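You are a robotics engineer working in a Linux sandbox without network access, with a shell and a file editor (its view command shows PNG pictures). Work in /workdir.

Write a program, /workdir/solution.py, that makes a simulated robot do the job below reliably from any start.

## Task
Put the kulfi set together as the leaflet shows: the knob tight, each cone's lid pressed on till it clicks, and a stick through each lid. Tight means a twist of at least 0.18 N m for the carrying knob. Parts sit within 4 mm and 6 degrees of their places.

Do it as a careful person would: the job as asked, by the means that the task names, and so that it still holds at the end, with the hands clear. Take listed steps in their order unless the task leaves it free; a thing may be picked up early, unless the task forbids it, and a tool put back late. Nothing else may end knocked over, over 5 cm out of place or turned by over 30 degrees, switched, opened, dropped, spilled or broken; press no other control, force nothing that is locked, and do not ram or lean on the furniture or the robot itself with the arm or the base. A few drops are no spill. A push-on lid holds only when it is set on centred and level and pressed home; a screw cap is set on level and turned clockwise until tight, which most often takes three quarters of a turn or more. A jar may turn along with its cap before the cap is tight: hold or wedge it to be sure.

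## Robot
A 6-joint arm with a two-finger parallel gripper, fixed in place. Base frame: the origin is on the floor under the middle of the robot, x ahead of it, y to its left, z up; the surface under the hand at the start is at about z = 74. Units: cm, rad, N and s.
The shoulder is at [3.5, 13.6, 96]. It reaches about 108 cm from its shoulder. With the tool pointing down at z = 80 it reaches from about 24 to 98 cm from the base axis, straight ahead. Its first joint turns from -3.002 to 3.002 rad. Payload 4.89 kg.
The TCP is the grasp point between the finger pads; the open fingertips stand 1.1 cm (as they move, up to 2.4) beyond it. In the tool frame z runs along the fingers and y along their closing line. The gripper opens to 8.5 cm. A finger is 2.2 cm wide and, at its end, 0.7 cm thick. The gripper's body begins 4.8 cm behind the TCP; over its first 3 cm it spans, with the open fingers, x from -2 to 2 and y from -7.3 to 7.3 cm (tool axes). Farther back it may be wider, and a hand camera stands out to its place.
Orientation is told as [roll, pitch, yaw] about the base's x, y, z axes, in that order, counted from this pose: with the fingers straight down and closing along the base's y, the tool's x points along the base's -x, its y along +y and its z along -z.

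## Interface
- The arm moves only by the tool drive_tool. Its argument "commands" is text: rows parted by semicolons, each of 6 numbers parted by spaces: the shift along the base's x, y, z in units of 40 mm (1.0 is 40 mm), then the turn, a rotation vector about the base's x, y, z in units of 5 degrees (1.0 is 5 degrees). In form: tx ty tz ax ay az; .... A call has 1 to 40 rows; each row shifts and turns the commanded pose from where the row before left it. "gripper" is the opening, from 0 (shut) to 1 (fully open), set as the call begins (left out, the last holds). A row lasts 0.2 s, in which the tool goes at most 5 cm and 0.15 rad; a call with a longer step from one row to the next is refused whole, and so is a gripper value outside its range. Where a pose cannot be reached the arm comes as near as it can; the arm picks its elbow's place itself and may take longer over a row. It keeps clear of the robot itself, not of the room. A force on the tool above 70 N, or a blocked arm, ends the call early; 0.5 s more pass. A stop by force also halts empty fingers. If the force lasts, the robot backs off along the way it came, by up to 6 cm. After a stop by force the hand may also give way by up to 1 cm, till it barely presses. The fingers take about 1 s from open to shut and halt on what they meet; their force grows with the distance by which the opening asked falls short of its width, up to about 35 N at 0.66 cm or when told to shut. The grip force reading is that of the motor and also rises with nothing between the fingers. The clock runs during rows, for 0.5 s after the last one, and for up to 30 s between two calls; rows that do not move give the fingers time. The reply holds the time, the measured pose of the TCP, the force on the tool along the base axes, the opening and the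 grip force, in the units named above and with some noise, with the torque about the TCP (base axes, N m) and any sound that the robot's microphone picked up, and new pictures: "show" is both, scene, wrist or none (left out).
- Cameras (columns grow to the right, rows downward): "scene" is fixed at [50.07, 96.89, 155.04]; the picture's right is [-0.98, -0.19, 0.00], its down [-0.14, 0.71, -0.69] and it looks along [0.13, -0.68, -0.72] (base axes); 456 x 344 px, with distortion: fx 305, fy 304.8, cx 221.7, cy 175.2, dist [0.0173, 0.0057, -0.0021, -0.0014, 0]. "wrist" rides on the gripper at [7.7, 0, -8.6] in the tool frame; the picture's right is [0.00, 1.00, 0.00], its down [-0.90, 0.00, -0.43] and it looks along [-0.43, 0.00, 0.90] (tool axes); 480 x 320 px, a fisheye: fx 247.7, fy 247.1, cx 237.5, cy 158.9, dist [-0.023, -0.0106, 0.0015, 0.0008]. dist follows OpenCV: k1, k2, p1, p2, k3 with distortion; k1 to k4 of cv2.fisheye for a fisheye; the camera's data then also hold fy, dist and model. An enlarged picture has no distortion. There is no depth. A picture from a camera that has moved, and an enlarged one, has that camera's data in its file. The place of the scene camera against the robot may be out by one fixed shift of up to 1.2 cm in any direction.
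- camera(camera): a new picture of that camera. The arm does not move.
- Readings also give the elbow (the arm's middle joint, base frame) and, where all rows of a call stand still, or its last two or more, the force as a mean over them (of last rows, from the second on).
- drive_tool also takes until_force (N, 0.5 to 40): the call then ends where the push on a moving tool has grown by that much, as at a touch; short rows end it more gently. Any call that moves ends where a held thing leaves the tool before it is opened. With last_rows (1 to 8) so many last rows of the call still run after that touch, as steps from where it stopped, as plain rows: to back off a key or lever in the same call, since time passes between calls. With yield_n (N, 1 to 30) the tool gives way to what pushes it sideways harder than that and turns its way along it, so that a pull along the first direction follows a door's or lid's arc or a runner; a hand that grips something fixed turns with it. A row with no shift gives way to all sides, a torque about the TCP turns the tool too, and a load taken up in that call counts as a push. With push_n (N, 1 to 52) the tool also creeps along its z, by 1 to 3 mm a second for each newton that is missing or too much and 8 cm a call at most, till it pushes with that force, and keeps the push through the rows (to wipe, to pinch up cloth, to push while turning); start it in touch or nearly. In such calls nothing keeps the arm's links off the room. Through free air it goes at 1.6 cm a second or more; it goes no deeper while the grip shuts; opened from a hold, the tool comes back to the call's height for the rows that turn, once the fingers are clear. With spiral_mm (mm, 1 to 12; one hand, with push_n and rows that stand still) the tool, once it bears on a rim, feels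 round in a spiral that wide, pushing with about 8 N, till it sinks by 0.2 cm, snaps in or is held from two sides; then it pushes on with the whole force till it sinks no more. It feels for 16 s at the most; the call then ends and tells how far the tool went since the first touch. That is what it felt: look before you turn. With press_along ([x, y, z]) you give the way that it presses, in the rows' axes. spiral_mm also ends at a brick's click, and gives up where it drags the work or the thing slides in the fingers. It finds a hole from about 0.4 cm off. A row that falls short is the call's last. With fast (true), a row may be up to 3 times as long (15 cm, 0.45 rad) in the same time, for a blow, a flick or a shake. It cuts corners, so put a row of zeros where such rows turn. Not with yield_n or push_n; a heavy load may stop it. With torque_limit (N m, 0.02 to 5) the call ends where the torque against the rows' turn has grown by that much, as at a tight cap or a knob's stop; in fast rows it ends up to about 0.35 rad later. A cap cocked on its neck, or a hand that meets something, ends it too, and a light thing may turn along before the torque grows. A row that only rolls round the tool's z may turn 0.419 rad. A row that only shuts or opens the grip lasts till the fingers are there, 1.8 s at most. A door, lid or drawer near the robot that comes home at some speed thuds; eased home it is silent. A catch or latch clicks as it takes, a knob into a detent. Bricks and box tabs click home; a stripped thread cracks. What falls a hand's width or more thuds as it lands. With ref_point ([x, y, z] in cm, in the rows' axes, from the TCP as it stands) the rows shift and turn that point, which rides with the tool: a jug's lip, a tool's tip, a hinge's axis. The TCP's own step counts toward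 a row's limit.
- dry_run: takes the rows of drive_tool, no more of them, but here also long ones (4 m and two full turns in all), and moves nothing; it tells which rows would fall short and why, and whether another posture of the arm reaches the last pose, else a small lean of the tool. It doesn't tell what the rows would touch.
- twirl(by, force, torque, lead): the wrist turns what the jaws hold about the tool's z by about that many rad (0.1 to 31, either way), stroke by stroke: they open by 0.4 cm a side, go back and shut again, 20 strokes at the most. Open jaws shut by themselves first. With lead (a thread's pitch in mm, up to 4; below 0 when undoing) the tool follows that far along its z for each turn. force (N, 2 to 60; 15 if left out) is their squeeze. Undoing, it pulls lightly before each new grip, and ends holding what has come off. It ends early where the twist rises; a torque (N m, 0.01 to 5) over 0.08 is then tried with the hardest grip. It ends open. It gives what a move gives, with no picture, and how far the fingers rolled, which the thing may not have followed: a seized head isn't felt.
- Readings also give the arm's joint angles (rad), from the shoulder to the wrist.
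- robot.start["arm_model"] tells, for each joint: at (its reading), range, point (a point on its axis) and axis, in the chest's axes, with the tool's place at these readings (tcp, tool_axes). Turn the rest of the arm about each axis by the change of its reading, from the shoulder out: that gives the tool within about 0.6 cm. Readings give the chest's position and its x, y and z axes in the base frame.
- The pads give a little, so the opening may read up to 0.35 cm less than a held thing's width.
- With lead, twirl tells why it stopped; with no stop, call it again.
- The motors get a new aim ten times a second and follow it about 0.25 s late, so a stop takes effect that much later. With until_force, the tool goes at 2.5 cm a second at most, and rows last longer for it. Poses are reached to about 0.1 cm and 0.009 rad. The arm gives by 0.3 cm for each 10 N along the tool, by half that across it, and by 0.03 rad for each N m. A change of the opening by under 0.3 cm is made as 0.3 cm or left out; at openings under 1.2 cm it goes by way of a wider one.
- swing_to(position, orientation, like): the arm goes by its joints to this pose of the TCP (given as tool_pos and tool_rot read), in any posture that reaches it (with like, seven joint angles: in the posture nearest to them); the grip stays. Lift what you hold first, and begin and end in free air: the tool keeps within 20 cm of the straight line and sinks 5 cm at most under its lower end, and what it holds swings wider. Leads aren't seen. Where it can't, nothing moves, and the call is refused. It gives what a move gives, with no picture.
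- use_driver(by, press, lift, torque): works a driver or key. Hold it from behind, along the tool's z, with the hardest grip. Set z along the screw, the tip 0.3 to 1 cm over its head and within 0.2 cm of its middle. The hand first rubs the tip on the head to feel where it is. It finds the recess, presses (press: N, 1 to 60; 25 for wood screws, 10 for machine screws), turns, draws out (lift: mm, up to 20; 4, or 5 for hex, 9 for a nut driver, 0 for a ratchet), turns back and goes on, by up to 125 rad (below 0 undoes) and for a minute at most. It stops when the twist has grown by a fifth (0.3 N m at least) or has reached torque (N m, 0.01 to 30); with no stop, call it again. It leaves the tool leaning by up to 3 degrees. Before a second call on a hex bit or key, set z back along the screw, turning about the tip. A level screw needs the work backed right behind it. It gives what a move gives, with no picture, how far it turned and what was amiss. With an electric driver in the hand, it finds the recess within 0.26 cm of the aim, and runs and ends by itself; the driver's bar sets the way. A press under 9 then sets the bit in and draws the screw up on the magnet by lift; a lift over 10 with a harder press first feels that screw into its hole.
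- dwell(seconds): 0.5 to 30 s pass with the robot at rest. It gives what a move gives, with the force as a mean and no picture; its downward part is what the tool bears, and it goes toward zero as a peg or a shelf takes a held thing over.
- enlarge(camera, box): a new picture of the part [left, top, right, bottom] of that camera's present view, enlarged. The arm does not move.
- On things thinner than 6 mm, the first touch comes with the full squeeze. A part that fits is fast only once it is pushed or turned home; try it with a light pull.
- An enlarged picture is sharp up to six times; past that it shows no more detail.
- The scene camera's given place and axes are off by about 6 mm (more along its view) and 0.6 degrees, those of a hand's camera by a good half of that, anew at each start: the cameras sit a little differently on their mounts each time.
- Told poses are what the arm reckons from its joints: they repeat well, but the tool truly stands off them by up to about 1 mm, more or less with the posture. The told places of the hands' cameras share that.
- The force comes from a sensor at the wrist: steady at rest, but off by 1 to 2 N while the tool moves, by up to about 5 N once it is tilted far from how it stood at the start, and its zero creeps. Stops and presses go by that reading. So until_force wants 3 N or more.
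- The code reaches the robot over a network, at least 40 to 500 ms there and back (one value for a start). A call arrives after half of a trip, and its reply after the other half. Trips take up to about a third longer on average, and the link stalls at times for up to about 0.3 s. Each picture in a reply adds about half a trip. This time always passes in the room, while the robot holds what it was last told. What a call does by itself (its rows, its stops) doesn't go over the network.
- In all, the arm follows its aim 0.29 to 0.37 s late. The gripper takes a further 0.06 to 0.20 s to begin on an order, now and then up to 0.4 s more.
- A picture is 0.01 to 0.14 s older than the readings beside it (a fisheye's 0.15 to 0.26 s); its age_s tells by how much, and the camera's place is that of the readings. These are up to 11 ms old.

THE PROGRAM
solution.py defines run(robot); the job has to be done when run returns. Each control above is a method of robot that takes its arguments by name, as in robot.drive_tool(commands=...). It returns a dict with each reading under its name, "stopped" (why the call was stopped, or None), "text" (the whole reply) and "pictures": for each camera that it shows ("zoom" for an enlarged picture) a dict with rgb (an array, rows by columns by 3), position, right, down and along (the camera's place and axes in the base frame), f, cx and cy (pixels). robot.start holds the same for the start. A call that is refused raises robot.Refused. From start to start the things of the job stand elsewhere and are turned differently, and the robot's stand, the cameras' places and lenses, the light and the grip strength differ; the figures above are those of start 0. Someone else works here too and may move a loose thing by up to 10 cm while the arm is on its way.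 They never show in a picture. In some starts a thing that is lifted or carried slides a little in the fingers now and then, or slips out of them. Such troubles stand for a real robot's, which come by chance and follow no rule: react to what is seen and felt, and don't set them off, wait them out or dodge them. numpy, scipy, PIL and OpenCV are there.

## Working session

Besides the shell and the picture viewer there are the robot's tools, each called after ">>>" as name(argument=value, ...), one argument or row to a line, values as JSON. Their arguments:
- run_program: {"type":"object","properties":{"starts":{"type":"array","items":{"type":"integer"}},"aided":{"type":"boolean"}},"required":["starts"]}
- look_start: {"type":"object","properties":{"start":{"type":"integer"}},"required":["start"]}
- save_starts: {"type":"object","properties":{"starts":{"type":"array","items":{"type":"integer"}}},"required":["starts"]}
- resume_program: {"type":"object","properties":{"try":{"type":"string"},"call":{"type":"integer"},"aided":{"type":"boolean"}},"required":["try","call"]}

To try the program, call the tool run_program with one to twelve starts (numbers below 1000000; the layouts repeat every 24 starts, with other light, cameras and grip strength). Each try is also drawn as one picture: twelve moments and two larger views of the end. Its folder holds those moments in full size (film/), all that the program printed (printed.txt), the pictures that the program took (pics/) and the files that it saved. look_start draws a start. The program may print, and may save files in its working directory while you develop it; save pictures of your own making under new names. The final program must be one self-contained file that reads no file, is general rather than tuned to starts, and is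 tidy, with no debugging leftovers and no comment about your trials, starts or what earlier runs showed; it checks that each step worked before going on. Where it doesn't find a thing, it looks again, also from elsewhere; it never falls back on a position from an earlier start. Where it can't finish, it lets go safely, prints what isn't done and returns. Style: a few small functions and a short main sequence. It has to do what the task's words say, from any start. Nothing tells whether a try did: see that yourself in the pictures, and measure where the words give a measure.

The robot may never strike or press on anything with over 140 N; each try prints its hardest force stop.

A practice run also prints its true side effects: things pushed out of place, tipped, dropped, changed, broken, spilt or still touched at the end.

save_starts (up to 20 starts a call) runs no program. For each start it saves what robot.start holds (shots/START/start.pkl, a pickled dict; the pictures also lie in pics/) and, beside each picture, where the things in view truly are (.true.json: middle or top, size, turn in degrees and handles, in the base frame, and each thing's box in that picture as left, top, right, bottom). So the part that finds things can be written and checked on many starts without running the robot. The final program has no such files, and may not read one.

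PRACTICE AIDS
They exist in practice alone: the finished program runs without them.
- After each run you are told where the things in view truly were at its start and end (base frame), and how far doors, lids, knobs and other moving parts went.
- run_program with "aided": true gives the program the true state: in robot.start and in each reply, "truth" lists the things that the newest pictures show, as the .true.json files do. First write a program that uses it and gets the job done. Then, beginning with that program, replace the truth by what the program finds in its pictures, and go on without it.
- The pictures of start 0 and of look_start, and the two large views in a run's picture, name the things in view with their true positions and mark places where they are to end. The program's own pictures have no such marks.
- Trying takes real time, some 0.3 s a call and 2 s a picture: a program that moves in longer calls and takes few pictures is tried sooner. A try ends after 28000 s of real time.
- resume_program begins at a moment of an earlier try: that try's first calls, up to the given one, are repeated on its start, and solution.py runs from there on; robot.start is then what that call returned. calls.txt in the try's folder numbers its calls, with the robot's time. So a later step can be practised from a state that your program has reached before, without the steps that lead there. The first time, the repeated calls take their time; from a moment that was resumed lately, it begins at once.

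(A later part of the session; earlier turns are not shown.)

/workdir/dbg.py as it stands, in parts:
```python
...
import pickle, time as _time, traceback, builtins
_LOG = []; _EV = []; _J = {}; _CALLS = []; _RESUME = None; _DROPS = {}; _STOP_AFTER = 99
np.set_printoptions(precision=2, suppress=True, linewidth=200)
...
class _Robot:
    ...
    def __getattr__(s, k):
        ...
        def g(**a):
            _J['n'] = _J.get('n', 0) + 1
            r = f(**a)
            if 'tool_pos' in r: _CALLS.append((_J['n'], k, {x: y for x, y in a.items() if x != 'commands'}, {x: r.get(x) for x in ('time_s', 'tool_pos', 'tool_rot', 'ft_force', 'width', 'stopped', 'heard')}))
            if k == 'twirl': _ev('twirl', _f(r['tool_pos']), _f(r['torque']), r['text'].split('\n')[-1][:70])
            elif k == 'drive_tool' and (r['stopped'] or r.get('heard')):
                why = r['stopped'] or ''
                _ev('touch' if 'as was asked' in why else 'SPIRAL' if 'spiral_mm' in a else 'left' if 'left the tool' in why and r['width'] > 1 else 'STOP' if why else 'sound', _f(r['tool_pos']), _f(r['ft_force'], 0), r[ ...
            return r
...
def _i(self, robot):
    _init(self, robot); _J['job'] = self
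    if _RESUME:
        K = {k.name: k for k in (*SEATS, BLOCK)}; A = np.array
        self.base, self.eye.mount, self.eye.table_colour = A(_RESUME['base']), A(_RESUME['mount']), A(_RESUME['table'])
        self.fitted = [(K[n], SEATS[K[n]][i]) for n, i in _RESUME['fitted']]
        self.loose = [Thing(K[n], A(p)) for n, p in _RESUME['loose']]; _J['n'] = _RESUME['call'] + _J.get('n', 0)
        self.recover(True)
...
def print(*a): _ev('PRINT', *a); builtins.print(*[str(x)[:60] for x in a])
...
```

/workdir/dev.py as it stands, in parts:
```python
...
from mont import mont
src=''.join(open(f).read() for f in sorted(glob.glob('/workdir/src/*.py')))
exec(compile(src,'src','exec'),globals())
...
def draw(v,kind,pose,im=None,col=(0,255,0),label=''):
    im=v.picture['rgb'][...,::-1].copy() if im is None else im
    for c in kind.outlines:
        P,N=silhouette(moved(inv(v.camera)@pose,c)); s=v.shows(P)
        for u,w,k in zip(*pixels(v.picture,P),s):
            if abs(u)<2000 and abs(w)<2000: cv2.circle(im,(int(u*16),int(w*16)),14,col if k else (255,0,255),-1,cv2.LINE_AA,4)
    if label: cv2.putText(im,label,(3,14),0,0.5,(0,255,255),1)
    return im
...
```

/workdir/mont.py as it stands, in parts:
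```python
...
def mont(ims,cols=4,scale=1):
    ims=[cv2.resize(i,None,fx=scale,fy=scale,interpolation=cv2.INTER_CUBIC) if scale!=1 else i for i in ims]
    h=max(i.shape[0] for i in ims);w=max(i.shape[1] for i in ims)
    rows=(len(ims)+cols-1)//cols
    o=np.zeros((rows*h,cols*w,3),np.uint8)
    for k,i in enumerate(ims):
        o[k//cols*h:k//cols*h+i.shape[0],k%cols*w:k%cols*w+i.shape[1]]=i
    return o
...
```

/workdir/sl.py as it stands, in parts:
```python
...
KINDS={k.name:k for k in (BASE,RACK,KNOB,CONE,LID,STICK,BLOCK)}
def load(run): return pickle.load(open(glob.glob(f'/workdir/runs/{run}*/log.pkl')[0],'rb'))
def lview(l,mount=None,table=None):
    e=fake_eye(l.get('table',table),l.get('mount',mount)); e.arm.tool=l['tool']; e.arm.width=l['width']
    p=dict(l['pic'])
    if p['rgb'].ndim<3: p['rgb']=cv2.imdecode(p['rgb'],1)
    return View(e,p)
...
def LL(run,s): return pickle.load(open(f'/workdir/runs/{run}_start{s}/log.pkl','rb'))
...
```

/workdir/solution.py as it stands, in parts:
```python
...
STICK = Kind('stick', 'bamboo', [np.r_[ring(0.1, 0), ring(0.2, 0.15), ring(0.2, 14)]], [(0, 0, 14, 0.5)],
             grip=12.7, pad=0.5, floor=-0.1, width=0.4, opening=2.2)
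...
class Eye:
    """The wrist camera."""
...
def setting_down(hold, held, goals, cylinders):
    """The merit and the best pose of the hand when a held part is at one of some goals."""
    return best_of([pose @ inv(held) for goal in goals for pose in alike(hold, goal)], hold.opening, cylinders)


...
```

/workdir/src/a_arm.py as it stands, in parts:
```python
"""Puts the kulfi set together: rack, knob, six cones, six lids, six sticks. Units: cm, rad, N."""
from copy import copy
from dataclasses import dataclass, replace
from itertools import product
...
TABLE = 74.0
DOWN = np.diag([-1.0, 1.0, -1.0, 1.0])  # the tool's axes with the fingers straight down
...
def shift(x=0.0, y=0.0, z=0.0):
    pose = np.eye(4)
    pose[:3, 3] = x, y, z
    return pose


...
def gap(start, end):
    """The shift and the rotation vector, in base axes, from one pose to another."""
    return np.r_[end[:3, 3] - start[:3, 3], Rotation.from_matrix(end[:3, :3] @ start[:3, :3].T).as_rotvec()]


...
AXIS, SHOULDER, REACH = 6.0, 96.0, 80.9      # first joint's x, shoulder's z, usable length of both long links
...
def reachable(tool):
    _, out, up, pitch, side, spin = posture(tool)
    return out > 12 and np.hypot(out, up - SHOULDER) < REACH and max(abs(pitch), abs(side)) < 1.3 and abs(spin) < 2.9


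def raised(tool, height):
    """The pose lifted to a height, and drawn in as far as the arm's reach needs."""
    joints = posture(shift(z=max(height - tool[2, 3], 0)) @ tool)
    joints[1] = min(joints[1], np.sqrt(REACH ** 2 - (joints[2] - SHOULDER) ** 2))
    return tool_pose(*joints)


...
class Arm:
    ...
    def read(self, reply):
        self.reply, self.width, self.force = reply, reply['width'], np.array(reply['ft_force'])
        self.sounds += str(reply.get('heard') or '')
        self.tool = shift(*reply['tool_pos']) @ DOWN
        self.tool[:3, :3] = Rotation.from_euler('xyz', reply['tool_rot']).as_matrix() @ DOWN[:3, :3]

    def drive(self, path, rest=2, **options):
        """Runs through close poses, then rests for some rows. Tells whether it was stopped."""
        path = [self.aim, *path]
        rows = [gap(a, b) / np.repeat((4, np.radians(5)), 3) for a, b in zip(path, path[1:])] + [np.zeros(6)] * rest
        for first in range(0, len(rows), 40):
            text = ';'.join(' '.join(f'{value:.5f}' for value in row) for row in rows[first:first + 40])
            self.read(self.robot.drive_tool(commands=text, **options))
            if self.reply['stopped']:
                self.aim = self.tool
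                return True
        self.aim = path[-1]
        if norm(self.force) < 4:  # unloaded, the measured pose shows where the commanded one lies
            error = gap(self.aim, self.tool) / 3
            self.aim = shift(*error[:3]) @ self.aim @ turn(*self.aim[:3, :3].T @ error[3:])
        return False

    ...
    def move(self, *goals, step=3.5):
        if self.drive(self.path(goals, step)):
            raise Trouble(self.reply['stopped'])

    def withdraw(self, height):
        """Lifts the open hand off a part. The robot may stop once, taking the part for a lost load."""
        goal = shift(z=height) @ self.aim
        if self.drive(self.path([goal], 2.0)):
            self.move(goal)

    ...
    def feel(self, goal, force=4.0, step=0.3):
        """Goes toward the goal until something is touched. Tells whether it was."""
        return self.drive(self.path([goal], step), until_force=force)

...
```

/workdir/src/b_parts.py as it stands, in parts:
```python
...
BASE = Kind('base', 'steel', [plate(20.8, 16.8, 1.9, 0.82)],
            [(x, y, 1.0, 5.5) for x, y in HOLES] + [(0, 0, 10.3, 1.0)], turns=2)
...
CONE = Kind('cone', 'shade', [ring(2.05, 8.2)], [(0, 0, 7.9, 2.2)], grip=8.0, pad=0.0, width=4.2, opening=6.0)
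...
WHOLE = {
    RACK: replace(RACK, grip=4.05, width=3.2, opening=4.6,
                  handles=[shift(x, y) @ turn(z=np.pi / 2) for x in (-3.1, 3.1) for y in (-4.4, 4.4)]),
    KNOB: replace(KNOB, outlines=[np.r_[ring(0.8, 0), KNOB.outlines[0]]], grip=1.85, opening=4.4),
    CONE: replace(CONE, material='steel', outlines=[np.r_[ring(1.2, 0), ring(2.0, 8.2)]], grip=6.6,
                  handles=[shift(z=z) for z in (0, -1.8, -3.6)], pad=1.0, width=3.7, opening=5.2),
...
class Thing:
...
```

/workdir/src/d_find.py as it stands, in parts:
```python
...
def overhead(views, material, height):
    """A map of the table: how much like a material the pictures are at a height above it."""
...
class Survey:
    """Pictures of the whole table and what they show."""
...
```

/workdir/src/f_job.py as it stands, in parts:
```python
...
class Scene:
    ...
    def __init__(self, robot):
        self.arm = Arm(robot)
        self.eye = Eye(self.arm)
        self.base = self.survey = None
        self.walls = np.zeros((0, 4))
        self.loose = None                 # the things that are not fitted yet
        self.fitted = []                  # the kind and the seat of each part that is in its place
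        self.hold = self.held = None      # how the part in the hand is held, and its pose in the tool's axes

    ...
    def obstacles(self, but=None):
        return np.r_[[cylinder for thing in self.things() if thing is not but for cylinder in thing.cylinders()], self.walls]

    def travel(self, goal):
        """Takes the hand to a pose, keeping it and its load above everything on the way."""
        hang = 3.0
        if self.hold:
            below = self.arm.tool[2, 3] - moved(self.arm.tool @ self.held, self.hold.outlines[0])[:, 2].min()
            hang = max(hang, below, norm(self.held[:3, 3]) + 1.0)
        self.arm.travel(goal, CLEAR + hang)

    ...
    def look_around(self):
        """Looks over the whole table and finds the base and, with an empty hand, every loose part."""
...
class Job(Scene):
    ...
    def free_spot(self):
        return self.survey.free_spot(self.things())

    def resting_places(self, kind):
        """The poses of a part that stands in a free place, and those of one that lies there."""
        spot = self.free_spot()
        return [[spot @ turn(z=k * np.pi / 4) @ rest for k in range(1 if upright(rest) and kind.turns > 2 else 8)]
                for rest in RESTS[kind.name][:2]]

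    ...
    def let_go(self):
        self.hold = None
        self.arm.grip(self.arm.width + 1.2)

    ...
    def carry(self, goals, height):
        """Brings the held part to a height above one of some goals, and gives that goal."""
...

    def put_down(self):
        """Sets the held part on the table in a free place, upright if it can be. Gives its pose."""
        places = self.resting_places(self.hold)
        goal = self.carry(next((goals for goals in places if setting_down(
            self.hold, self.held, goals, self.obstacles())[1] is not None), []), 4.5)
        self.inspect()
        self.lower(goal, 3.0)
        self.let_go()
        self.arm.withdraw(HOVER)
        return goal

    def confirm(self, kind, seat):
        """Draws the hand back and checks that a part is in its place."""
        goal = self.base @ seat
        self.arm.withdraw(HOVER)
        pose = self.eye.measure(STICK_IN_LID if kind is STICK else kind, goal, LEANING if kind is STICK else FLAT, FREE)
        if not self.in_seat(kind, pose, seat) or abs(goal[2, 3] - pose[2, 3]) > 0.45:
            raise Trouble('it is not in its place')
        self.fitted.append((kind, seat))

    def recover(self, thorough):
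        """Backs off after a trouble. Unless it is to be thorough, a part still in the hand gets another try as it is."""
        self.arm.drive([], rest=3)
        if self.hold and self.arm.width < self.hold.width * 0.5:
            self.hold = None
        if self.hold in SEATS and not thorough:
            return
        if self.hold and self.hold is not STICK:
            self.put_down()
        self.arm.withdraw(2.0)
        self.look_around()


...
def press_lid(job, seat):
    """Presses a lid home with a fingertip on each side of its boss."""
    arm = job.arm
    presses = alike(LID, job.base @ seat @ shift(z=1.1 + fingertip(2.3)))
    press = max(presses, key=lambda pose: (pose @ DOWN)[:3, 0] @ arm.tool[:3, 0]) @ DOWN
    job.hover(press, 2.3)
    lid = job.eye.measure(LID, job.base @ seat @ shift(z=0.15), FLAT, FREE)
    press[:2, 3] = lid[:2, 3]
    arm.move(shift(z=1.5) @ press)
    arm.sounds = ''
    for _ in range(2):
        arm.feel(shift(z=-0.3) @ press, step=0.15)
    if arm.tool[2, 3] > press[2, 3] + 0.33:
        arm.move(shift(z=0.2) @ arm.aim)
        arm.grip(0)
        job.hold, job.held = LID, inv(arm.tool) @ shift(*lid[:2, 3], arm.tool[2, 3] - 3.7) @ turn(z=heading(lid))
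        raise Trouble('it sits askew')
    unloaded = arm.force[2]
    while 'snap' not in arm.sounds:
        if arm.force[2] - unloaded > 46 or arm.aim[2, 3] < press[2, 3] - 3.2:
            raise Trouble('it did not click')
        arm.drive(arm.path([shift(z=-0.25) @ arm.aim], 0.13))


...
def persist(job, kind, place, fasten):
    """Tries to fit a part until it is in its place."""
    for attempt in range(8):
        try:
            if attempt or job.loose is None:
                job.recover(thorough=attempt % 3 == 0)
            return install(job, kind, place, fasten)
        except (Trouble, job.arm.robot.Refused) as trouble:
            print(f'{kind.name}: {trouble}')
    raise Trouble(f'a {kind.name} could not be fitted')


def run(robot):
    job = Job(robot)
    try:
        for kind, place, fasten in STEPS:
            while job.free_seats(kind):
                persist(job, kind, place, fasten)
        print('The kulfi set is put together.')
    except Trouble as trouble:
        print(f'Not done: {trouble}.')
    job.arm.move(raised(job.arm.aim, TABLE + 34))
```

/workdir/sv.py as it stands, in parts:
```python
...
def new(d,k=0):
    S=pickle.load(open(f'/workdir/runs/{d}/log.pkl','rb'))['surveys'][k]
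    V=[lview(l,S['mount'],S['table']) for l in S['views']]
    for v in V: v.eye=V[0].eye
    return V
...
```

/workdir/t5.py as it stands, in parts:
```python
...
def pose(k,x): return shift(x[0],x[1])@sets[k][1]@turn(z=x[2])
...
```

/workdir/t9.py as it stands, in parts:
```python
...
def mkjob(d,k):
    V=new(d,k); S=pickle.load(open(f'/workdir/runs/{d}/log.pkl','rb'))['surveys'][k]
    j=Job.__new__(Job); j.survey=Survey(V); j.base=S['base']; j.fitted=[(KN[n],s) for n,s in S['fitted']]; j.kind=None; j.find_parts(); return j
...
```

```bash
cd /workdir; python3 - <<'E'
import re
def sub(f,a,b):
    s=open(f).read(); assert s.count(a)==1,(f,a,s.count(a)); open(f,'w').write(s.replace(a,b))
sub('src/a_arm.py',"""    return out > 12 and np.hypot(out, up - SHOULDER) < REACH and max(abs(pitch), abs(side)) < 1.3 and abs(spin) < 2.9""",
"""    return out > 18 and np.hypot(out, up - SHOULDER) < REACH and max(abs(pitch), abs(side)) < 1.3 and abs(spin) < 2.9""")
sub('src/a_arm.py',"""        if norm(self.force) < 4:  # unloaded, the measured pose shows where the commanded one lies
            error = gap(self.aim, self.tool) / 3
""","""        if norm(self.force) < 6:  # unloaded, the measured pose shows where the commanded one lies
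            error = gap(self.aim, self.tool)
            error /= 3 if norm(error[:3]) < 0.6 else 1
""")
sub('src/f_job.py','''    def put_down(self):
        """Sets the held part on the table in a free place, upright if it can be. Gives its pose."""
        places = self.resting_places(self.hold)
        goal = self.carry(next((goals for goals in places if setting_down(
            self.hold, self.held, goals, self.obstacles())[1] is not None), []), 4.5)
''','''    def resting_goals(self):
        """The poses in which the held part can be set down in a free place, upright if it can be."""
        return next((goals for goals in self.resting_places(self.hold)
                     if setting_down(self.hold, self.held, goals, self.obstacles())[1] is not None), [])

    def put_down(self):
        """Sets the held part on the table. Gives its pose."""
        goal = self.carry(self.resting_goals(), 4.5)
''')
sub('src/f_job.py','''        if self.hold and self.hold is not STICK:
            self.put_down()
        self.arm.withdraw(2.0)
        self.look_around()
''','''        if self.hold and self.resting_goals():
            self.put_down()
        self.arm.withdraw(2.0)
        self.look_around()

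    def leave(self):
        """Sets down whatever is still in the hand, and takes the hand out of the way."""
        with suppress(*self.troubles):
            if self.hold:
                self.put_down()
        with suppress(*self.troubles):
            if self.hold:
                low = self.free_spot() @ shift(z=3.0) @ DOWN
                self.travel(shift(z=15) @ low)
                self.arm.feel(low)
                self.let_go()
            self.arm.move(raised(self.arm.aim, TABLE + 34))
''')
sub('src/f_job.py','''        self.eye = Eye(self.arm)
''','''        self.eye = Eye(self.arm)
        self.troubles = Trouble, robot.Refused
''')
sub('src/f_job.py',"except (Trouble, job.arm.robot.Refused) as trouble","except job.troubles as trouble")
sub('src/f_job.py',"    job.arm.move(raised(job.arm.aim, TABLE + 34))\n","    job.leave()\n")
sub('src/f_job.py',"    arm.sounds = ''\n    for _ in range(2):","    for _ in range(2):")
sub('src/f_job.py',"        self.fitted.append((kind, seat))\n","        self.fitted.append((kind, seat))\n        self.arm.sounds = ''\n")
sub('src/a_arm.py',"from copy import copy\n","from contextlib import suppress\nfrom copy import copy\n")
E
cat > mk.py <<'E'
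# python3 mk.py [extra python]             -> dev build
# python3 mk.py RUNDIR:CALL[:python] ...   -> dev build that resumes with the state known at one of those calls
import sys,glob,pickle,re,numpy as np
src=''.join(open(f).read() for f in sorted(glob.glob('src/*.py')))+open('dbg.py').read()
for arg in sys.argv[1:]:
    if not re.match(r'\d+_start',arg): src+=arg+'\n'; continue
    d,call,*extra=arg.split(':',2); call=int(call); L=pickle.load(open(f'runs/{d}/log.pkl','rb')); S=L.get('states') or {}
    names=['rack','knob']+['cone']*6+['lid']*6+['stick']*6
    if S and 'loose' in next(iter(S.values())): st=dict(S[max(k for k in S if k<=call)])
    else:
        n=max([0]+[k for k,v in S.items() if v['call']<=call]); s0=L['surveys'][0]
        st=dict(S[n]) if n else dict(base=s0['base'],mount=s0['mount'],table=s0['table'])
        st['fitted']=[(k,names[:i].count(k)) for i,k in enumerate(names[:n])]; loose=[]
        for l in open(f'runs/{d}/events.txt'):
            w=l.split()
            if int(w[0][1:])>call: break
            if w[2]=='SURVEY': loose=[({x[0]:x for x in names+['block']}[m[0]],float(m[1]),float(m[2])) for m in re.findall(r'(\w)\*?\((-?\d+),(-?\d+)\)',l)]
            if w[2]=='pick': x,y,_=map(float,w[4].split(',')); loose=[t for t in loose if not(t[0]==w[3] and np.hypot(t[1]-x,t[2]-y)<1.5)]
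        st['loose']=[(k,np.array([[1,0,0,x],[0,1,0,y],[0,0,1,74],[0,0,0,1.]])) for k,x,y in loose]
    st['call']=call; st['extra']=''.join(extra)
    st['at']=[c[3]['tool_pos'] for c in L['calls'] if c[0]<=call][-1]
    plain=lambda o: o.round(6).tolist() if isinstance(o,np.ndarray) else [plain(x) for x in o] if isinstance(o,(list,tuple)) else o
    src+='_RESUMES.append('+repr({k:plain(v) for k,v in st.items()})+')\n'
open('solution.py','w').write(src); compile(src,'s','exec')
E
python3 - <<'E'
def sub(f,a,b):
    s=open(f).read(); assert s.count(a)==1,(f,a,s.count(a)); open(f,'w').write(s.replace(a,b))
sub('/workdir/dbg.py','_RESUME = None;','_RESUMES = [];')
sub('/workdir/dbg.py','''    if _RESUME:
''','''    if _RESUMES and robot.start['time_s'] > 5:
        _RESUME = min(_RESUMES, key=lambda r: norm(np.array(r['at']) - self.arm.tool[:3, 3])); exec(_RESUME['extra'], globals())
''')
E
cat > ev.py <<'E'
# python3 ev.py RUN : anomalies of each start ; ev.py RUN START from to : raw events by call number
import sys,glob,re
run=sys.argv[1]
if len(sys.argv)>2:
    for l in open(glob.glob(f'/workdir/runs/{run}_start{sys.argv[2]}/events.txt')[0]):
        m=re.match(r'\[(\d+) ',l)
        if not m or int(sys.argv[3])<=int(m[1])<=int(sys.argv[4]): print(l.rstrip()[:230])
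    sys.exit()
NOM={'rack':(-.2,.25),'knob':(.6,1),'cone':(-.2,.2),'lid':(0,.55),'stick':(-.25,.25),'table':(-.3,.3)}
for f in sorted(glob.glob(f'/workdir/runs/{run}*/events.txt'),key=lambda f:(f.split('/')[-2][:3],int(f.split('start')[1].split('/')[0]))):
    print('==',f.split('/')[-2]); n=0
    for l in open(f):
        w=l.split(); show=False
        if not l.startswith('['): show=True
        elif w[2]=='SURVEY':
            n+=1; c=''.join(sorted(x.split('(')[0] for x in w[3:])); show=n>1 or c!='bcccccckllllllrssssss'
            l=' '.join(w[:3])+' '+''.join(x[0] for x in w[3:])+' '+' '.join(x for x in w[3:] if '*' in x)
        elif w[2] in('PRINT','STOP','SPIRAL','HUNT','DROPPED','Traceback'): show='put together' not in l or print('  OK',w[1]) 
        elif w[2]=='sound': show=w[-1]!='snap'
        elif w[2]=='lowered': show=not NOM[w[3]][0]<float(w[4])<NOM[w[3]][1]
        elif w[2]=='pick': show=int(w[6])>24 or 'WHOLE' in w[3]
        elif w[2][0]=='#':
            d=[abs(float(x)) for x in w[8].split(',')]; q=float(w[5][2:6])
            show=('F' in w[5] and w[3]!='press_lid') or q<(.5 if w[4]!='rack' else .3) or max(d)>(.9 if w[4]=='stick' else .5 if w[3]=='measure' else .35)
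        if show: print(' ',l.rstrip()[:170])
E
python3 mk.py 023_start74:410 023_start73:152:_STOP_AFTER=8 023_start75:63:_STOP_AFTER=2 022_start64:73:_STOP_AFTER=2 && tail -c 300 solution.py; python3 ev.py 023 73 140 160;  python3 ev.py 023 75 40 70; python3 ev.py 022 64 40 80
```

```text
, [0.0, 0.0, 0.0, 1.0]]], ['cone', [[1.0, 0.0, 0.0, 75.0], [0.0, 1.0, 0.0, 2.0], [0.0, 0.0, 1.0, 74.0], [0.0, 0.0, 0.0, 1.0]]], ['knob', [[1.0, 0.0, 0.0, 61.0], [0.0, 1.0, 0.0, 66.0], [0.0, 0.0, 1.0, 74.0], [0.0, 0.0, 0.0, 1.0]]]], 'call': 73, 'extra': '_STOP_AFTER=2', 'at': [67.44, 20.05, 94.08]})
[142 t462] touch 66.86,34.64,83.06 0,0,1 4.16
[142 t466] lowered cone -0.02 off 0.02,0.01
[145 t471] #29 confirm cone q=1.00 66.75,34.49,75.00 d -0.00,0.07,0.00 0,0,-0
[145 t471] FITTED 6
[145 t471] pick cone 83.0,19.2,74.0 tilt 0 spin -0.1 room 4.0
[149 t479] #30 measure cone q=1.00 83.01,19.39,74.00 d -0.03,0.19,0.00 0,0,1
[152 t485] #31 measure cone q=0.15 82.12,20.32,74.00 d 0.90,0.92,0.00 0,0,1
[152 t485] PRINT cone: the cone is not where it was expected
[42 t94] #1 measure rack q=0.88 55.98,44.96,74.00 d 0.07,0.01,-0.00 0,0,0
[44 t99] width 2.6
[46 t104] #2 inspect rack q=0.95 66.41,17.01,86.53 d 0.01,-0.11,0.00 -0,-0,-0
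[49 t108] touch 66.52,17.14,82.47 -1,0,-0 2.6
[49 t114] lowered rack 0.02 off -0.00,-0.04
[52 t118] #3 confirm rack q=0.96 66.45,17.06,75.00 d -0.03,-0.07,0.00 -0,-0,-0
[52 t118] FITTED 1
[53 t118] #4 check_base rack q=0.96 66.44,17.06,75.00 d -0.03,-0.07,0.00 -0,-0,-0
[53 t118] pick knob 81.6,63.2,74.0 tilt 24 spin -0.6 room 1.4
[57 t130] #5 measure knob q=0.98 81.83,63.81,74.00 d -0.24,0.57,0.11 1,-0,2
[60 t135] #6 measure knob q=0.83 81.61,63.77,74.00 d 0.20,-0.04,-0.09 0,-0,1
[62 t140] width 3.07
[63 t140] STOP 76.85,60.28,94.23 1,-0,-1 0.0 thud row 6: the held thing left the tool; the commanded pose is now the measured one
[63 t142] PRINT knob: stopped in row 6: the held thing left the tool; the commanded pose is now the measured one
[63 t151] SURVEY r(48,50) l(41,-5) l(80,-12) l(52,9) l(50,20) l(65,-13) l(93,-16) b(78,53) s(80,49) s(80,57) s(76,49) s(80,53) s(76,53) s(76,56) c(77,38) c(84,2) c(82,12) c(59,3) c(56,-8) c(75,2) k(61,66)
[63 t151] pick rack 48.3,50.2,74.0 tilt 0 spin -0.0 room 9.2
[67 t162] #1 measure rack q=0.82 48.30,50.22,74.00 d -0.06,0.03,0.00 -0,0,-0
[70 t168] #2 measure rack q=0.66 48.31,50.15,74.00 d 0.04,-0.06,-0.00 0,-0,0
[72 t173] width 2.6
[73 t173] STOP 67.44,20.05,94.08 -0,0,0 0.0 thud row 22: the held thing left the tool; the commanded pose is now the measured on
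[73 t179] PRINT rack: stopped in row 22: the held thing left the tool; the commanded pose is now the measured one
```

>>> resume_program(
  try="023_start74",
  call=410,
)

```text
start 74: the program ran to its end; ended at 1534 s after 160 calls; force stops 1, the hardest at 78 N; side effects: none; picture: runs/025_start74/film.png
truly, at the start (base frame, cm): carrier base middle [45.8, 31.1, 79.1], turned 176.0 degrees; cone rack middle [64.4, 54.7, 77.9], turned 88.0 degrees; kulfi cone middle [88.9, -2.0, 78.1], turned -80.0 degrees; bamboo stick middle [80.9, 53.9, 81.5], turned -95.0 degrees; kulfi cone middle [70.2, 1.3, 78.1], turned 150.0 degrees; bamboo stick middle [80.6, 49.9, 81.5], turned -95.0 degrees; kulfi cone middle [85.9, 26.4, 78.1], turned 90.0 degrees; bamboo stick middle [80.2, 45.9, 81.5], turned -95.0 degrees; kulfi cone middle [67.7, 20.7, 78.1], turned 74.0 degrees; bamboo stick middle [84.7, 54.0, 81.5], turned -95.0 degrees; kulfi cone middle [76.1, 24.7, 78.1], turned -12.0 degrees; bamboo stick middle [84.4, 49.5, 81.5], turned -95.0 degrees; kulfi cone middle [78.9, 4.9, 78.1], turned -118.0 degrees; bamboo stick middle [84.1, 46.0, 81.5], turned -95.0 degrees; carrying knob middle [52.6, 52.6, 75.5], turned 146.0 degrees; cone lid middle [59.7, -14.1, 75.0], turned 124.0 degrees
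truly, at the end (base frame, cm): carrier base middle [45.7, 31.1, 79.1], turned 176.0 degrees; cone rack middle [45.7, 31.2, 78.9], turned 176.0 degrees; kulfi cone middle [39.9, 36.0, 79.1], turned -62.0 degrees; bamboo stick middle [51.6, 26.3, 82.4], turned -100.0 degrees; kulfi cone middle [45.4, 26.7, 79.1], turned -122.0 degrees; bamboo stick middle [46.0, 35.5, 82.4], turned -115.0 degrees; kulfi cone middle [52.2, 35.2, 79.1], turned 103.0 degrees; bamboo stick middle [45.4, 26.8, 82.4], turned -111.0 degrees; kulfi cone middle [46.0, 35.5, 79.1], turned 135.0 degrees; bamboo stick middle [52.2, 35.1, 82.4], turned -83.0 degrees; kulfi cone middle [51.6, 26.4, 79.1], turned -15.0 degrees; bamboo stick middle [39.9, 36.0, 82.4], turned -134.0 degrees; kulfi cone middle [39.1, 27.3, 79.1], turned -89.0 degrees; bamboo stick middle [39.2, 27.3, 82.4], turned 109.0 degrees; carrying knob middle [45.7, 31.1, 84.4], turned 121.0 degrees; cone lid middle [51.6, 26.4, 83.4], turned 167.0 degrees
The kulfi set is put together.
```

>>> resume_program(
  try="023_start73",
  call=152,
)

```text
start 73: the program ran to its end; ended at 1829 s after 534 calls; force stops 0; side effects: none; picture: runs/026_start73/film.png
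truly, at the start (base frame, cm): carrier base middle [62.7, 28.2, 79.1], turned -88.0 degrees; cone rack middle [56.8, 57.6, 77.9], turned -3.0 degrees; kulfi cone middle [71.5, 10.7, 78.1], turned -5.0 degrees; bamboo stick middle [79.5, 50.5, 81.5], turned -119.0 degrees; kulfi cone middle [78.3, 3.1, 78.1], turned -171.0 degrees; bamboo stick middle [77.5, 47.0, 81.5], turned -119.0 degrees; kulfi cone middle [86.7, -2.9, 78.1], turned 33.0 degrees; bamboo stick middle [75.6, 43.5, 81.5], turned -119.0 degrees; kulfi cone middle [77.4, 30.4, 78.1], turned 27.0 degrees; bamboo stick middle [83.0, 49.0, 81.5], turned -119.0 degrees; kulfi cone middle [83.0, 19.5, 78.1], turned -100.0 degrees; bamboo stick middle [80.8, 45.2, 81.5], turned -119.0 degrees; kulfi cone middle [69.6, -17.8, 78.1], turned -33.0 degrees; bamboo stick middle [79.1, 42.0, 81.5], turned -119.0 degrees; carrying knob middle [49.3, 43.2, 75.5], turned -167.0 degrees; cone lid middle [54.9, -13.2, 75.0], turned 99.0 degrees
truly, at the end (base frame, cm): carrier base middle [62.7, 28.2, 79.1], turned -88.0 degrees; cone rack middle [62.7, 28.3, 78.9], turned 92.0 degrees; kulfi cone middle [58.3, 28.2, 79.1], turned 9.0 degrees; bamboo stick middle [79.5, 50.5, 81.5], turned -119.0 degrees; kulfi cone middle [67.4, 22.2, 79.1], turned 142.0 degrees; bamboo stick middle [77.5, 47.0, 81.5], turned -119.0 degrees; kulfi cone middle [58.5, 22.0, 79.1], turned 109.0 degrees; bamboo stick middle [75.6, 43.5, 81.5], turned -119.0 degrees; kulfi cone middle [66.8, 34.7, 79.1], turned 74.0 degrees; bamboo stick middle [83.0, 49.0, 81.5], turned -119.0 degrees; kulfi cone middle [84.5, 28.2, 75.8], turned -134.0 degrees; bamboo stick middle [80.8, 45.2, 81.5], turned -119.0 degrees; kulfi cone middle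 [67.1, 28.6, 79.1], turned 12.0 degrees; bamboo stick middle [79.1, 42.0, 81.5], turned -119.0 degrees; carrying knob middle [62.7, 28.2, 84.4], turned 162.0 degrees; cone lid middle [54.9, -13.2, 75.0], turned 99.0 degrees
cone: none is in sight and in reach
cone: none is in sight and in reach
cone: none is in sight and in reach
cone: none is in sight and in reach
cone: none is in sight and in reach
cone: none is in sight and in reach
cone: none is in sight and in reach
cone: none is in sight and in reach
Not done: a cone could not be fitted.
```

>>> resume_program(
  try="023_start75",
  call=63,
)

```text
start 75: the program ran to its end; ended at 590 s after 117 calls; force stops 0; side effects: none; picture: runs/027_start75/film.png
truly, at the start (base frame, cm): carrier base middle [66.4, 17.2, 79.1], turned 88.0 degrees; cone rack middle [56.0, 45.0, 77.9], turned -95.0 degrees; kulfi cone middle [75.1, 33.6, 78.1], turned -117.0 degrees; bamboo stick middle [71.7, 57.3, 81.5], turned -97.0 degrees; kulfi cone middle [45.6, 1.1, 78.1], turned -115.0 degrees; bamboo stick middle [71.2, 53.3, 81.5], turned -97.0 degrees; kulfi cone middle [38.0, -8.4, 78.1], turned -58.0 degrees; bamboo stick middle [70.7, 49.3, 81.5], turned -97.0 degrees; kulfi cone middle [67.0, -21.2, 78.1], turned 71.0 degrees; bamboo stick middle [75.5, 57.2, 81.5], turned -97.0 degrees; kulfi cone middle [52.2, 12.7, 78.1], turned 128.0 degrees; bamboo stick middle [75.0, 52.8, 81.5], turned -97.0 degrees; kulfi cone middle [85.4, -5.1, 78.1], turned 38.0 degrees; bamboo stick middle [74.6, 49.3, 81.5], turned -97.0 degrees; carrying knob middle [81.8, 63.9, 75.5], turned 60.0 degrees; cone lid middle [58.8, -3.5, 75.0], turned -64.0 degrees
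truly, at the end (base frame, cm): carrier base middle [66.4, 17.2, 79.1], turned 88.0 degrees; cone rack middle [66.4, 17.2, 78.9], turned -92.0 degrees; kulfi cone middle [75.1, 33.6, 78.1], turned -117.0 degrees; bamboo stick middle [71.7, 57.3, 81.5], turned -97.0 degrees; kulfi cone middle [45.6, 1.1, 78.1], turned -115.0 degrees; bamboo stick middle [71.2, 53.3, 81.5], turned -97.0 degrees; kulfi cone middle [38.0, -8.4, 78.1], turned -58.0 degrees; bamboo stick middle [70.7, 49.3, 81.5], turned -97.0 degrees; kulfi cone middle [67.0, -21.2, 78.1], turned 71.0 degrees; bamboo stick middle [75.5, 57.2, 81.5], turned -97.0 degrees; kulfi cone middle [52.2, 12.7, 78.1], turned 128.0 degrees; bamboo stick middle [75.0, 52.8, 81.5], turned -97.0 degrees; kulfi cone middle [85.4, -5.1, 78.1], turned 38.0 degrees; bamboo stick middle [74.6, 49.3, 81.5], turned -97.0 degrees; carrying knob middle [66.4, 17.2, 84.4], turned 148.0 degrees; cone lid middle [58.8, -3.5, 75.0], turned -64.0 degrees
```

>>> resume_program(
  try="022_start64",
  call=73,
)

```text
start 64: the program ran to its end; ended at 546 s after 80 calls; force stops 0; side effects: none; picture: runs/028_start64/film.png
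truly, at the start (base frame, cm): carrier base middle [67.5, 20.1, 79.1], turned -94.0 degrees; cone rack middle [53.6, 49.1, 77.9], turned -54.0 degrees; kulfi cone middle [75.0, 1.8, 78.1], turned -98.0 degrees; bamboo stick middle [76.1, 56.8, 81.5], turned -92.0 degrees; kulfi cone middle [83.9, 2.1, 78.1], turned -12.0 degrees; bamboo stick middle [75.9, 52.8, 81.5], turned -92.0 degrees; kulfi cone middle [59.4, 2.8, 78.1], turned -176.0 degrees; bamboo stick middle [75.8, 48.8, 81.5], turned -92.0 degrees; kulfi cone middle [76.9, 38.4, 78.1], turned 78.0 degrees; bamboo stick middle [79.9, 57.1, 81.5], turned -92.0 degrees; kulfi cone middle [56.0, -7.5, 78.1], turned -2.0 degrees; bamboo stick middle [79.7, 52.7, 81.5], turned -92.0 degrees; kulfi cone middle [81.9, 12.3, 78.1], turned 170.0 degrees; bamboo stick middle [79.6, 49.1, 81.5], turned -92.0 degrees; carrying knob middle [61.2, 66.1, 75.5], turned 56.0 degrees; cone lid middle [40.8, -4.8, 75.0], turned -24.0 degrees
truly, at the end (base frame, cm): carrier base middle [67.4, 20.1, 79.1], turned -94.0 degrees; cone rack middle [67.5, 20.1, 78.9], turned -94.0 degrees; kulfi cone middle [75.0, 1.8, 78.1], turned -98.0 degrees; bamboo stick middle [76.1, 56.8, 81.5], turned -92.0 degrees; kulfi cone middle [83.9, 2.1, 78.1], turned -12.0 degrees; bamboo stick middle [75.9, 52.8, 81.5], turned -92.0 degrees; kulfi cone middle [59.4, 2.8, 78.1], turned -176.0 degrees; bamboo stick middle [75.8, 48.8, 81.5], turned -92.0 degrees; kulfi cone middle [76.9, 38.4, 78.1], turned 78.0 degrees; bamboo stick middle [79.9, 57.1, 81.5], turned -92.0 degrees; kulfi cone middle [56.0, -7.5, 78.1], turned -2.0 degrees; bamboo stick middle [79.7, 52.7, 81.5], turned -92.0 degrees; kulfi cone middle [81.9, 12.3, 78.1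], turned 170.0 degrees; bamboo stick middle [79.6, 49.1, 81.5], turned -92.0 degrees; carrying knob middle [67.4, 20.1, 84.4], turned 10.0 degrees; cone lid middle [40.8, -4.8, 75.0], turned -24.0 degrees
```

```bash
cd /workdir; python3 ev.py 025; python3 ev.py 026 | head -30; python3 ev.py 027 75 0 999; python3 ev.py 028 64 0 999
```

```text
== 025_start74
  [460 t1228] HUNT 0 stick 82.8,48.0,74.3 q=0.10 81.5,41.6,74.2 axis 0.07,1.00,0.00
  [468 t1251] HUNT 1 stick 34.8,61.2,74.3 q=0.90 40.3,56.6,74.2 axis -0.75,0.66,0.00
  [468 t1251] SURVEY bssss s*(40,57)
  [468 t1251] pick STICK 40.3,56.6,74.2 tilt 42 spin 1.1 room 3.3
  OK t1531]
== 026_start73
  [193 t582] HUNT 0 cone 105.6,54.4,74.3 q=0.08 101.6,48.8,75.2 axis -0.16,0.98,0.10
  [201 t602] HUNT 1 cone 100.0,50.0,80.0 q=0.13 97.1,41.8,75.2 axis -0.38,0.92,0.10
  [209 t623] HUNT 2 cone 93.6,46.8,84.0 q=0.20 100.2,47.1,75.2 axis -0.99,-0.10,0.10
  [217 t644] HUNT 3 cone 89.2,6.4,74.3 q=0.31 96.7,6.5,75.2 axis -0.99,0.14,0.10
  [217 t644] SURVEY llllllbssssssc
  [235 t686] PRINT cone: none is in sight and in reach
  [275 t781] HUNT 4 cone 104.4,53.6,74.3 q=0.12 103.3,50.6,75.2 axis -0.81,-0.58,0.10
  [283 t802] HUNT 5 cone 98.4,49.6,80.0 q=0.17 93.4,41.8,75.2 axis 0.45,0.89,0.10
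  [291 t824] HUNT 6 cone 89.2,6.4,74.3 q=0.31 96.7,6.5,75.2 axis -0.99,0.14,0.10
  [299 t846] HUNT 7 cone 88.0,47.2,74.3 q=0.22 87.4,47.0,75.2 axis -0.89,0.45,0.10
  [299 t846] SURVEY llllllbssssss
  [299 t846] PRINT cone: none is in sight and in reach
  [340 t947] HUNT 8 cone 98.8,50.4,78.0 q=0.21 92.5,44.4,75.2 axis 0.82,0.56,0.10
  [348 t968] HUNT 9 cone 92.8,46.4,84.0 q=0.09 100.0,50.4,75.2 axis -0.97,-0.24,0.10
  [356 t988] HUNT 10 cone 104.4,54.8,74.3 q=0.08 100.7,48.1,75.2 axis -0.06,0.99,0.10
  [364 t1010] HUNT 11 cone 89.2,6.0,74.3 q=0.28 96.6,6.6,75.2 axis -0.99,0.03,0.10
  [364 t1010] SURVEY llllllbssssss
  [364 t1010] PRINT cone: none is in sight and in reach
  [404 t1107] HUNT 12 cone 105.2,54.4,74.3 q=0.08 101.6,48.7,75.2 axis -0.16,0.98,0.10
  [412 t1128] HUNT 13 cone 99.2,50.4,80.0 q=0.13 93.5,46.9,75.2 axis 0.99,-0.05,0.10
  [420 t1149] HUNT 14 cone 93.2,46.4,84.0 q=0.14 100.3,50.8,75.2 axis -0.90,-0.42,0.10
  [428 t1171] HUNT 15 cone 89.2,6.0,74.3 q=0.29 96.6,6.6,75.2 axis -0.99,0.03,0.10
  [428 t1171] SURVEY llllllbssssss
  [428 t1171] PRINT cone: none is in sight and in reach
  [468 t1268] HUNT 16 cone 103.2,53.2,76.0 q=0.14 103.2,50.4,75.2 axis -0.93,-0.35,0.10
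  [476 t1289] HUNT 17 cone 97.2,49.2,80.0 q=0.17 100.3,46.6,75.2 axis -0.99,-0.03,0.10
  [484 t1311] HUNT 18 cone 89.2,6.4,74.3 q=0.30 96.7,6.5,75.2 axis -0.99,0.14,0.10
  [492 t1333] HUNT 19 cone 83.6,25.6,76.0 q=0.69 83.7,24.1,75.4 axis 0.23,0.96,0.14
  [492 t1333] SURVEY llllllbssssssc c*(84,24)
[105 t242] HUNT 0 knob 81.6,56.3,75.6 q=0.93 81.1,57.6,75.5 axis 0.11,-0.99,0.00
[105 t242] SURVEY l(48,-14) l(71,-4) l(59,-4) l(48,21) l(83,9) l(76,-23) b(73,53) s(76,57) s(75,49) s(75,53) s(72,57) s(71,49) s(71,53) c(85,-5) c(45,1) c(75,33) c(67,-21) c(38,-9) c(52,12) k*(81,58)
[105 t242] pick WHOLE[KNOB] 81.1,57.6,75.5 tilt 50 spin -1.8 room 0.7
[109 t257] #0 measure knob q=0.86 81.17,57.71,75.54 d 0.08,0.03,0.09 -0,-0,0
[112 t263] #1 measure knob q=0.59 81.04,57.97,75.54 d 0.17,-0.01,0.21 2,0,-2
[114 t267] width 3.07
[116 t276] #2 inspect knob q=0.54F 49.55,38.09,78.68 d -0.18,0.00,-0.16 -2,-1,2
[119 t279] touch 48.79,37.47,76.82 2,-2,1 3.07
[119 t283] lowered table -0.06 off 0.06,0.01
[160 t383] HUNT 1 knob 49.4,37.7,75.6 q=0.95 49.6,37.9,74.0 axis 0.00,0.00,1.00
[160 t383] SURVEY l(48,-14) l(59,-4) l(71,-4) l(48,21) l(83,9) l(76,-23) b(73,53) s(76,57) s(71,50) s(75,49) s(75,53) s(71,54) s(71,57) c(45,1) c(85,-5) c(38,-9) c(75,33) c(67,-21) c(52,12) k(50,38)
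[160 t383] pick KNOB 49.6,37.9,74.0 tilt 0 spin 0.1 room 5.1
[164 t394] #3 measure knob q=0.97 49.53,37.85,74.00 d 0.07,0.00,0.00 0,-0,-0
[167 t400] #4 measure knob q=0.86 49.51,37.84,74.00 d 0.02,0.00,0.00 -0,0,0
[169 t404] width 3.07
[171 t409] #5 inspect knob q=0.76 66.52,16.99,88.84 d -0.11,-0.11,-0.00 -0,0,-1
[172 t409] #6 sight rack q=0.90 66.44,17.07,75.00 d -0.00,-0.01,-0.00 0,-0,0
[175 t413] touch 66.27,17.20,86.99 0,0,1 3.07
[175 t416] lowered knob 0.75 off -0.07,0.04
[176 t416] twirl 66.44,17.20,86.73 -0.07,-0.09,0.01 strokes: 7
[177 t484] twirl 66.42,17.17,86.59 -0.07,-0.03,0.00 strokes: 6
[178 t551] twirl 66.43,17.21,86.57 -0.01,-0.03,0.01 stopped: the twist at the wrist rose to the torque asked for
[180 t589] #7 confirm knob q=0.76 66.37,17.12,82.90 d 0.09,0.02,0.00 0,0,-1
[180 t589] FITTED 2
[180 t589] real 354
[114 t280] HUNT 0 rack 62.4,23.2,80.0 q=0.95 64.6,22.7,77.9 axis -0.51,0.13,0.85
[114 t280] SURVEY l(41,-5) l(50,20) l(52,9) l(80,-12) l(65,-13) l(93,-16) b(78,53) s(80,57) s(80,49) s(80,53) s(76,53) s(76,57) s(76,49) c(77,38) c(84,2) c(82,12) c(75,2) c(59,3) c(56,-8) k(61,66) r*(65,23)
[114 t280] pick RACK 64.6,22.7,77.9 tilt 16 spin -0.5 room 4.7
[118 t293] #0 measure rack q=1.00 64.62,22.73,77.93 d 0.01,-0.00,-0.00 -0,-0,-0
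[121 t299] #1 measure rack q=0.95 64.64,22.71,77.93 d -0.02,-0.00,0.01 0,-0,0
[123 t304] width 2.6
[125 t309] #2 inspect rack q=0.90 67.45,20.16,86.53 d 0.06,0.05,0.02 -0,-0,0
[128 t314] touch 67.83,20.13,82.63 -0,0,2 2.6
[128 t320] lowered rack 0.25 off -0.00,0.05
[131 t324] #3 confirm rack q=0.99 67.51,20.18,75.00 d 0.00,0.07,0.00 0,0,-1
[131 t324] FITTED 1
[131 t324] pick KNOB 61.1,65.9,74.0 tilt 0 spin 0.1 room 5.1
[135 t336] #4 measure knob q=0.98 61.17,66.20,74.00 d -0.27,0.12,0.00 0,-0,1
[138 t342] #5 measure knob q=0.88 61.22,66.24,74.00 d -0.06,-0.01,-0.00 0,-0,1
[140 t346] width 3.04
[142 t353] #6 inspect knob q=0.82F 67.40,20.11,89.14 d 0.28,0.06,-0.24 -0,-4,-0
[143 t353] #7 sight rack q=0.76 67.52,20.15,75.00 d -0.02,0.04,0.00 0,0,-0
[146 t358] touch 67.82,20.14,87.10 -0,-0,1 3.04
[147 t361] touch 67.80,20.13,87.09 -0,-0,1 3.04
[148 t363] SPIRAL 67.61,20.07,87.00 -1,-1,2 2.99  row 1: it sank and bears again, or is held from two si
[148 t368] lowered knob 0.98 off -0.18,-0.07
[149 t368] twirl 67.59,20.07,86.58 0.04,-0.03,0.00 strokes: 7
[150 t438] twirl 67.48,20.03,86.37 -0.04,0.02,0.00 strokes: 6
[151 t506] twirl 67.55,20.03,86.30 0.06,-0.02,0.00 stopped: the twist at the wrist rose to the torque asked for
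[153 t546] #8 confirm knob q=0.81 67.42,20.13,82.90 d 0.09,-0.03,0.00 0,0,-1
[153 t546] FITTED 2
[153 t546] real 326
```

```bash
cd /workdir; python3 - <<'E'
from sv import *
L=LL('026',73)
V=new('026_start73',0); S=Survey(V); s=L['surveys'][0]
known=[Thing(BASE,s['base'])]+[Thing(KINDS[k],s['base']@p) for k,p in s['fitted']]+[Thing(KINDS[k],p) for k,p in s['loose']]
print([(t.kind.name,t.pose[:2,3].round(1)) for t in known if t.kind is CONE])
ims=[V[i].picture['rgb'][...,::-1].copy() for i in (4,7,8)]
h=L['hunts'][19]; 
for l in h['views'][:3]:
    v=lview(l); ims.append(draw(v,WHOLE[CONE],h['result'][0]))
top=np.dstack([S.top*255,S.smooth_top*255,np.clip(S.bare,0,1)*255]).astype(np.uint8)[::-1,::-1]
ims.append(cv2.resize(top,None,fx=1.28,fy=1.28))
st=(overhead(V,'steel',2)*255).astype(np.uint8)[::-1,::-1]; ims.append(cv2.resize(np.dstack([st]*3),None,fx=1.28,fy=1.28))
cv2.imwrite('v/a.png',mont(ims,3,1))
E
```

```text
[('cone', array([67. , 28.3])), ('cone', array([58.2, 28. ])), ('cone', array([67.3, 22.1])), ('cone', array([66.8, 34.5])), ('cone', array([86.6, -3. ]))]
```

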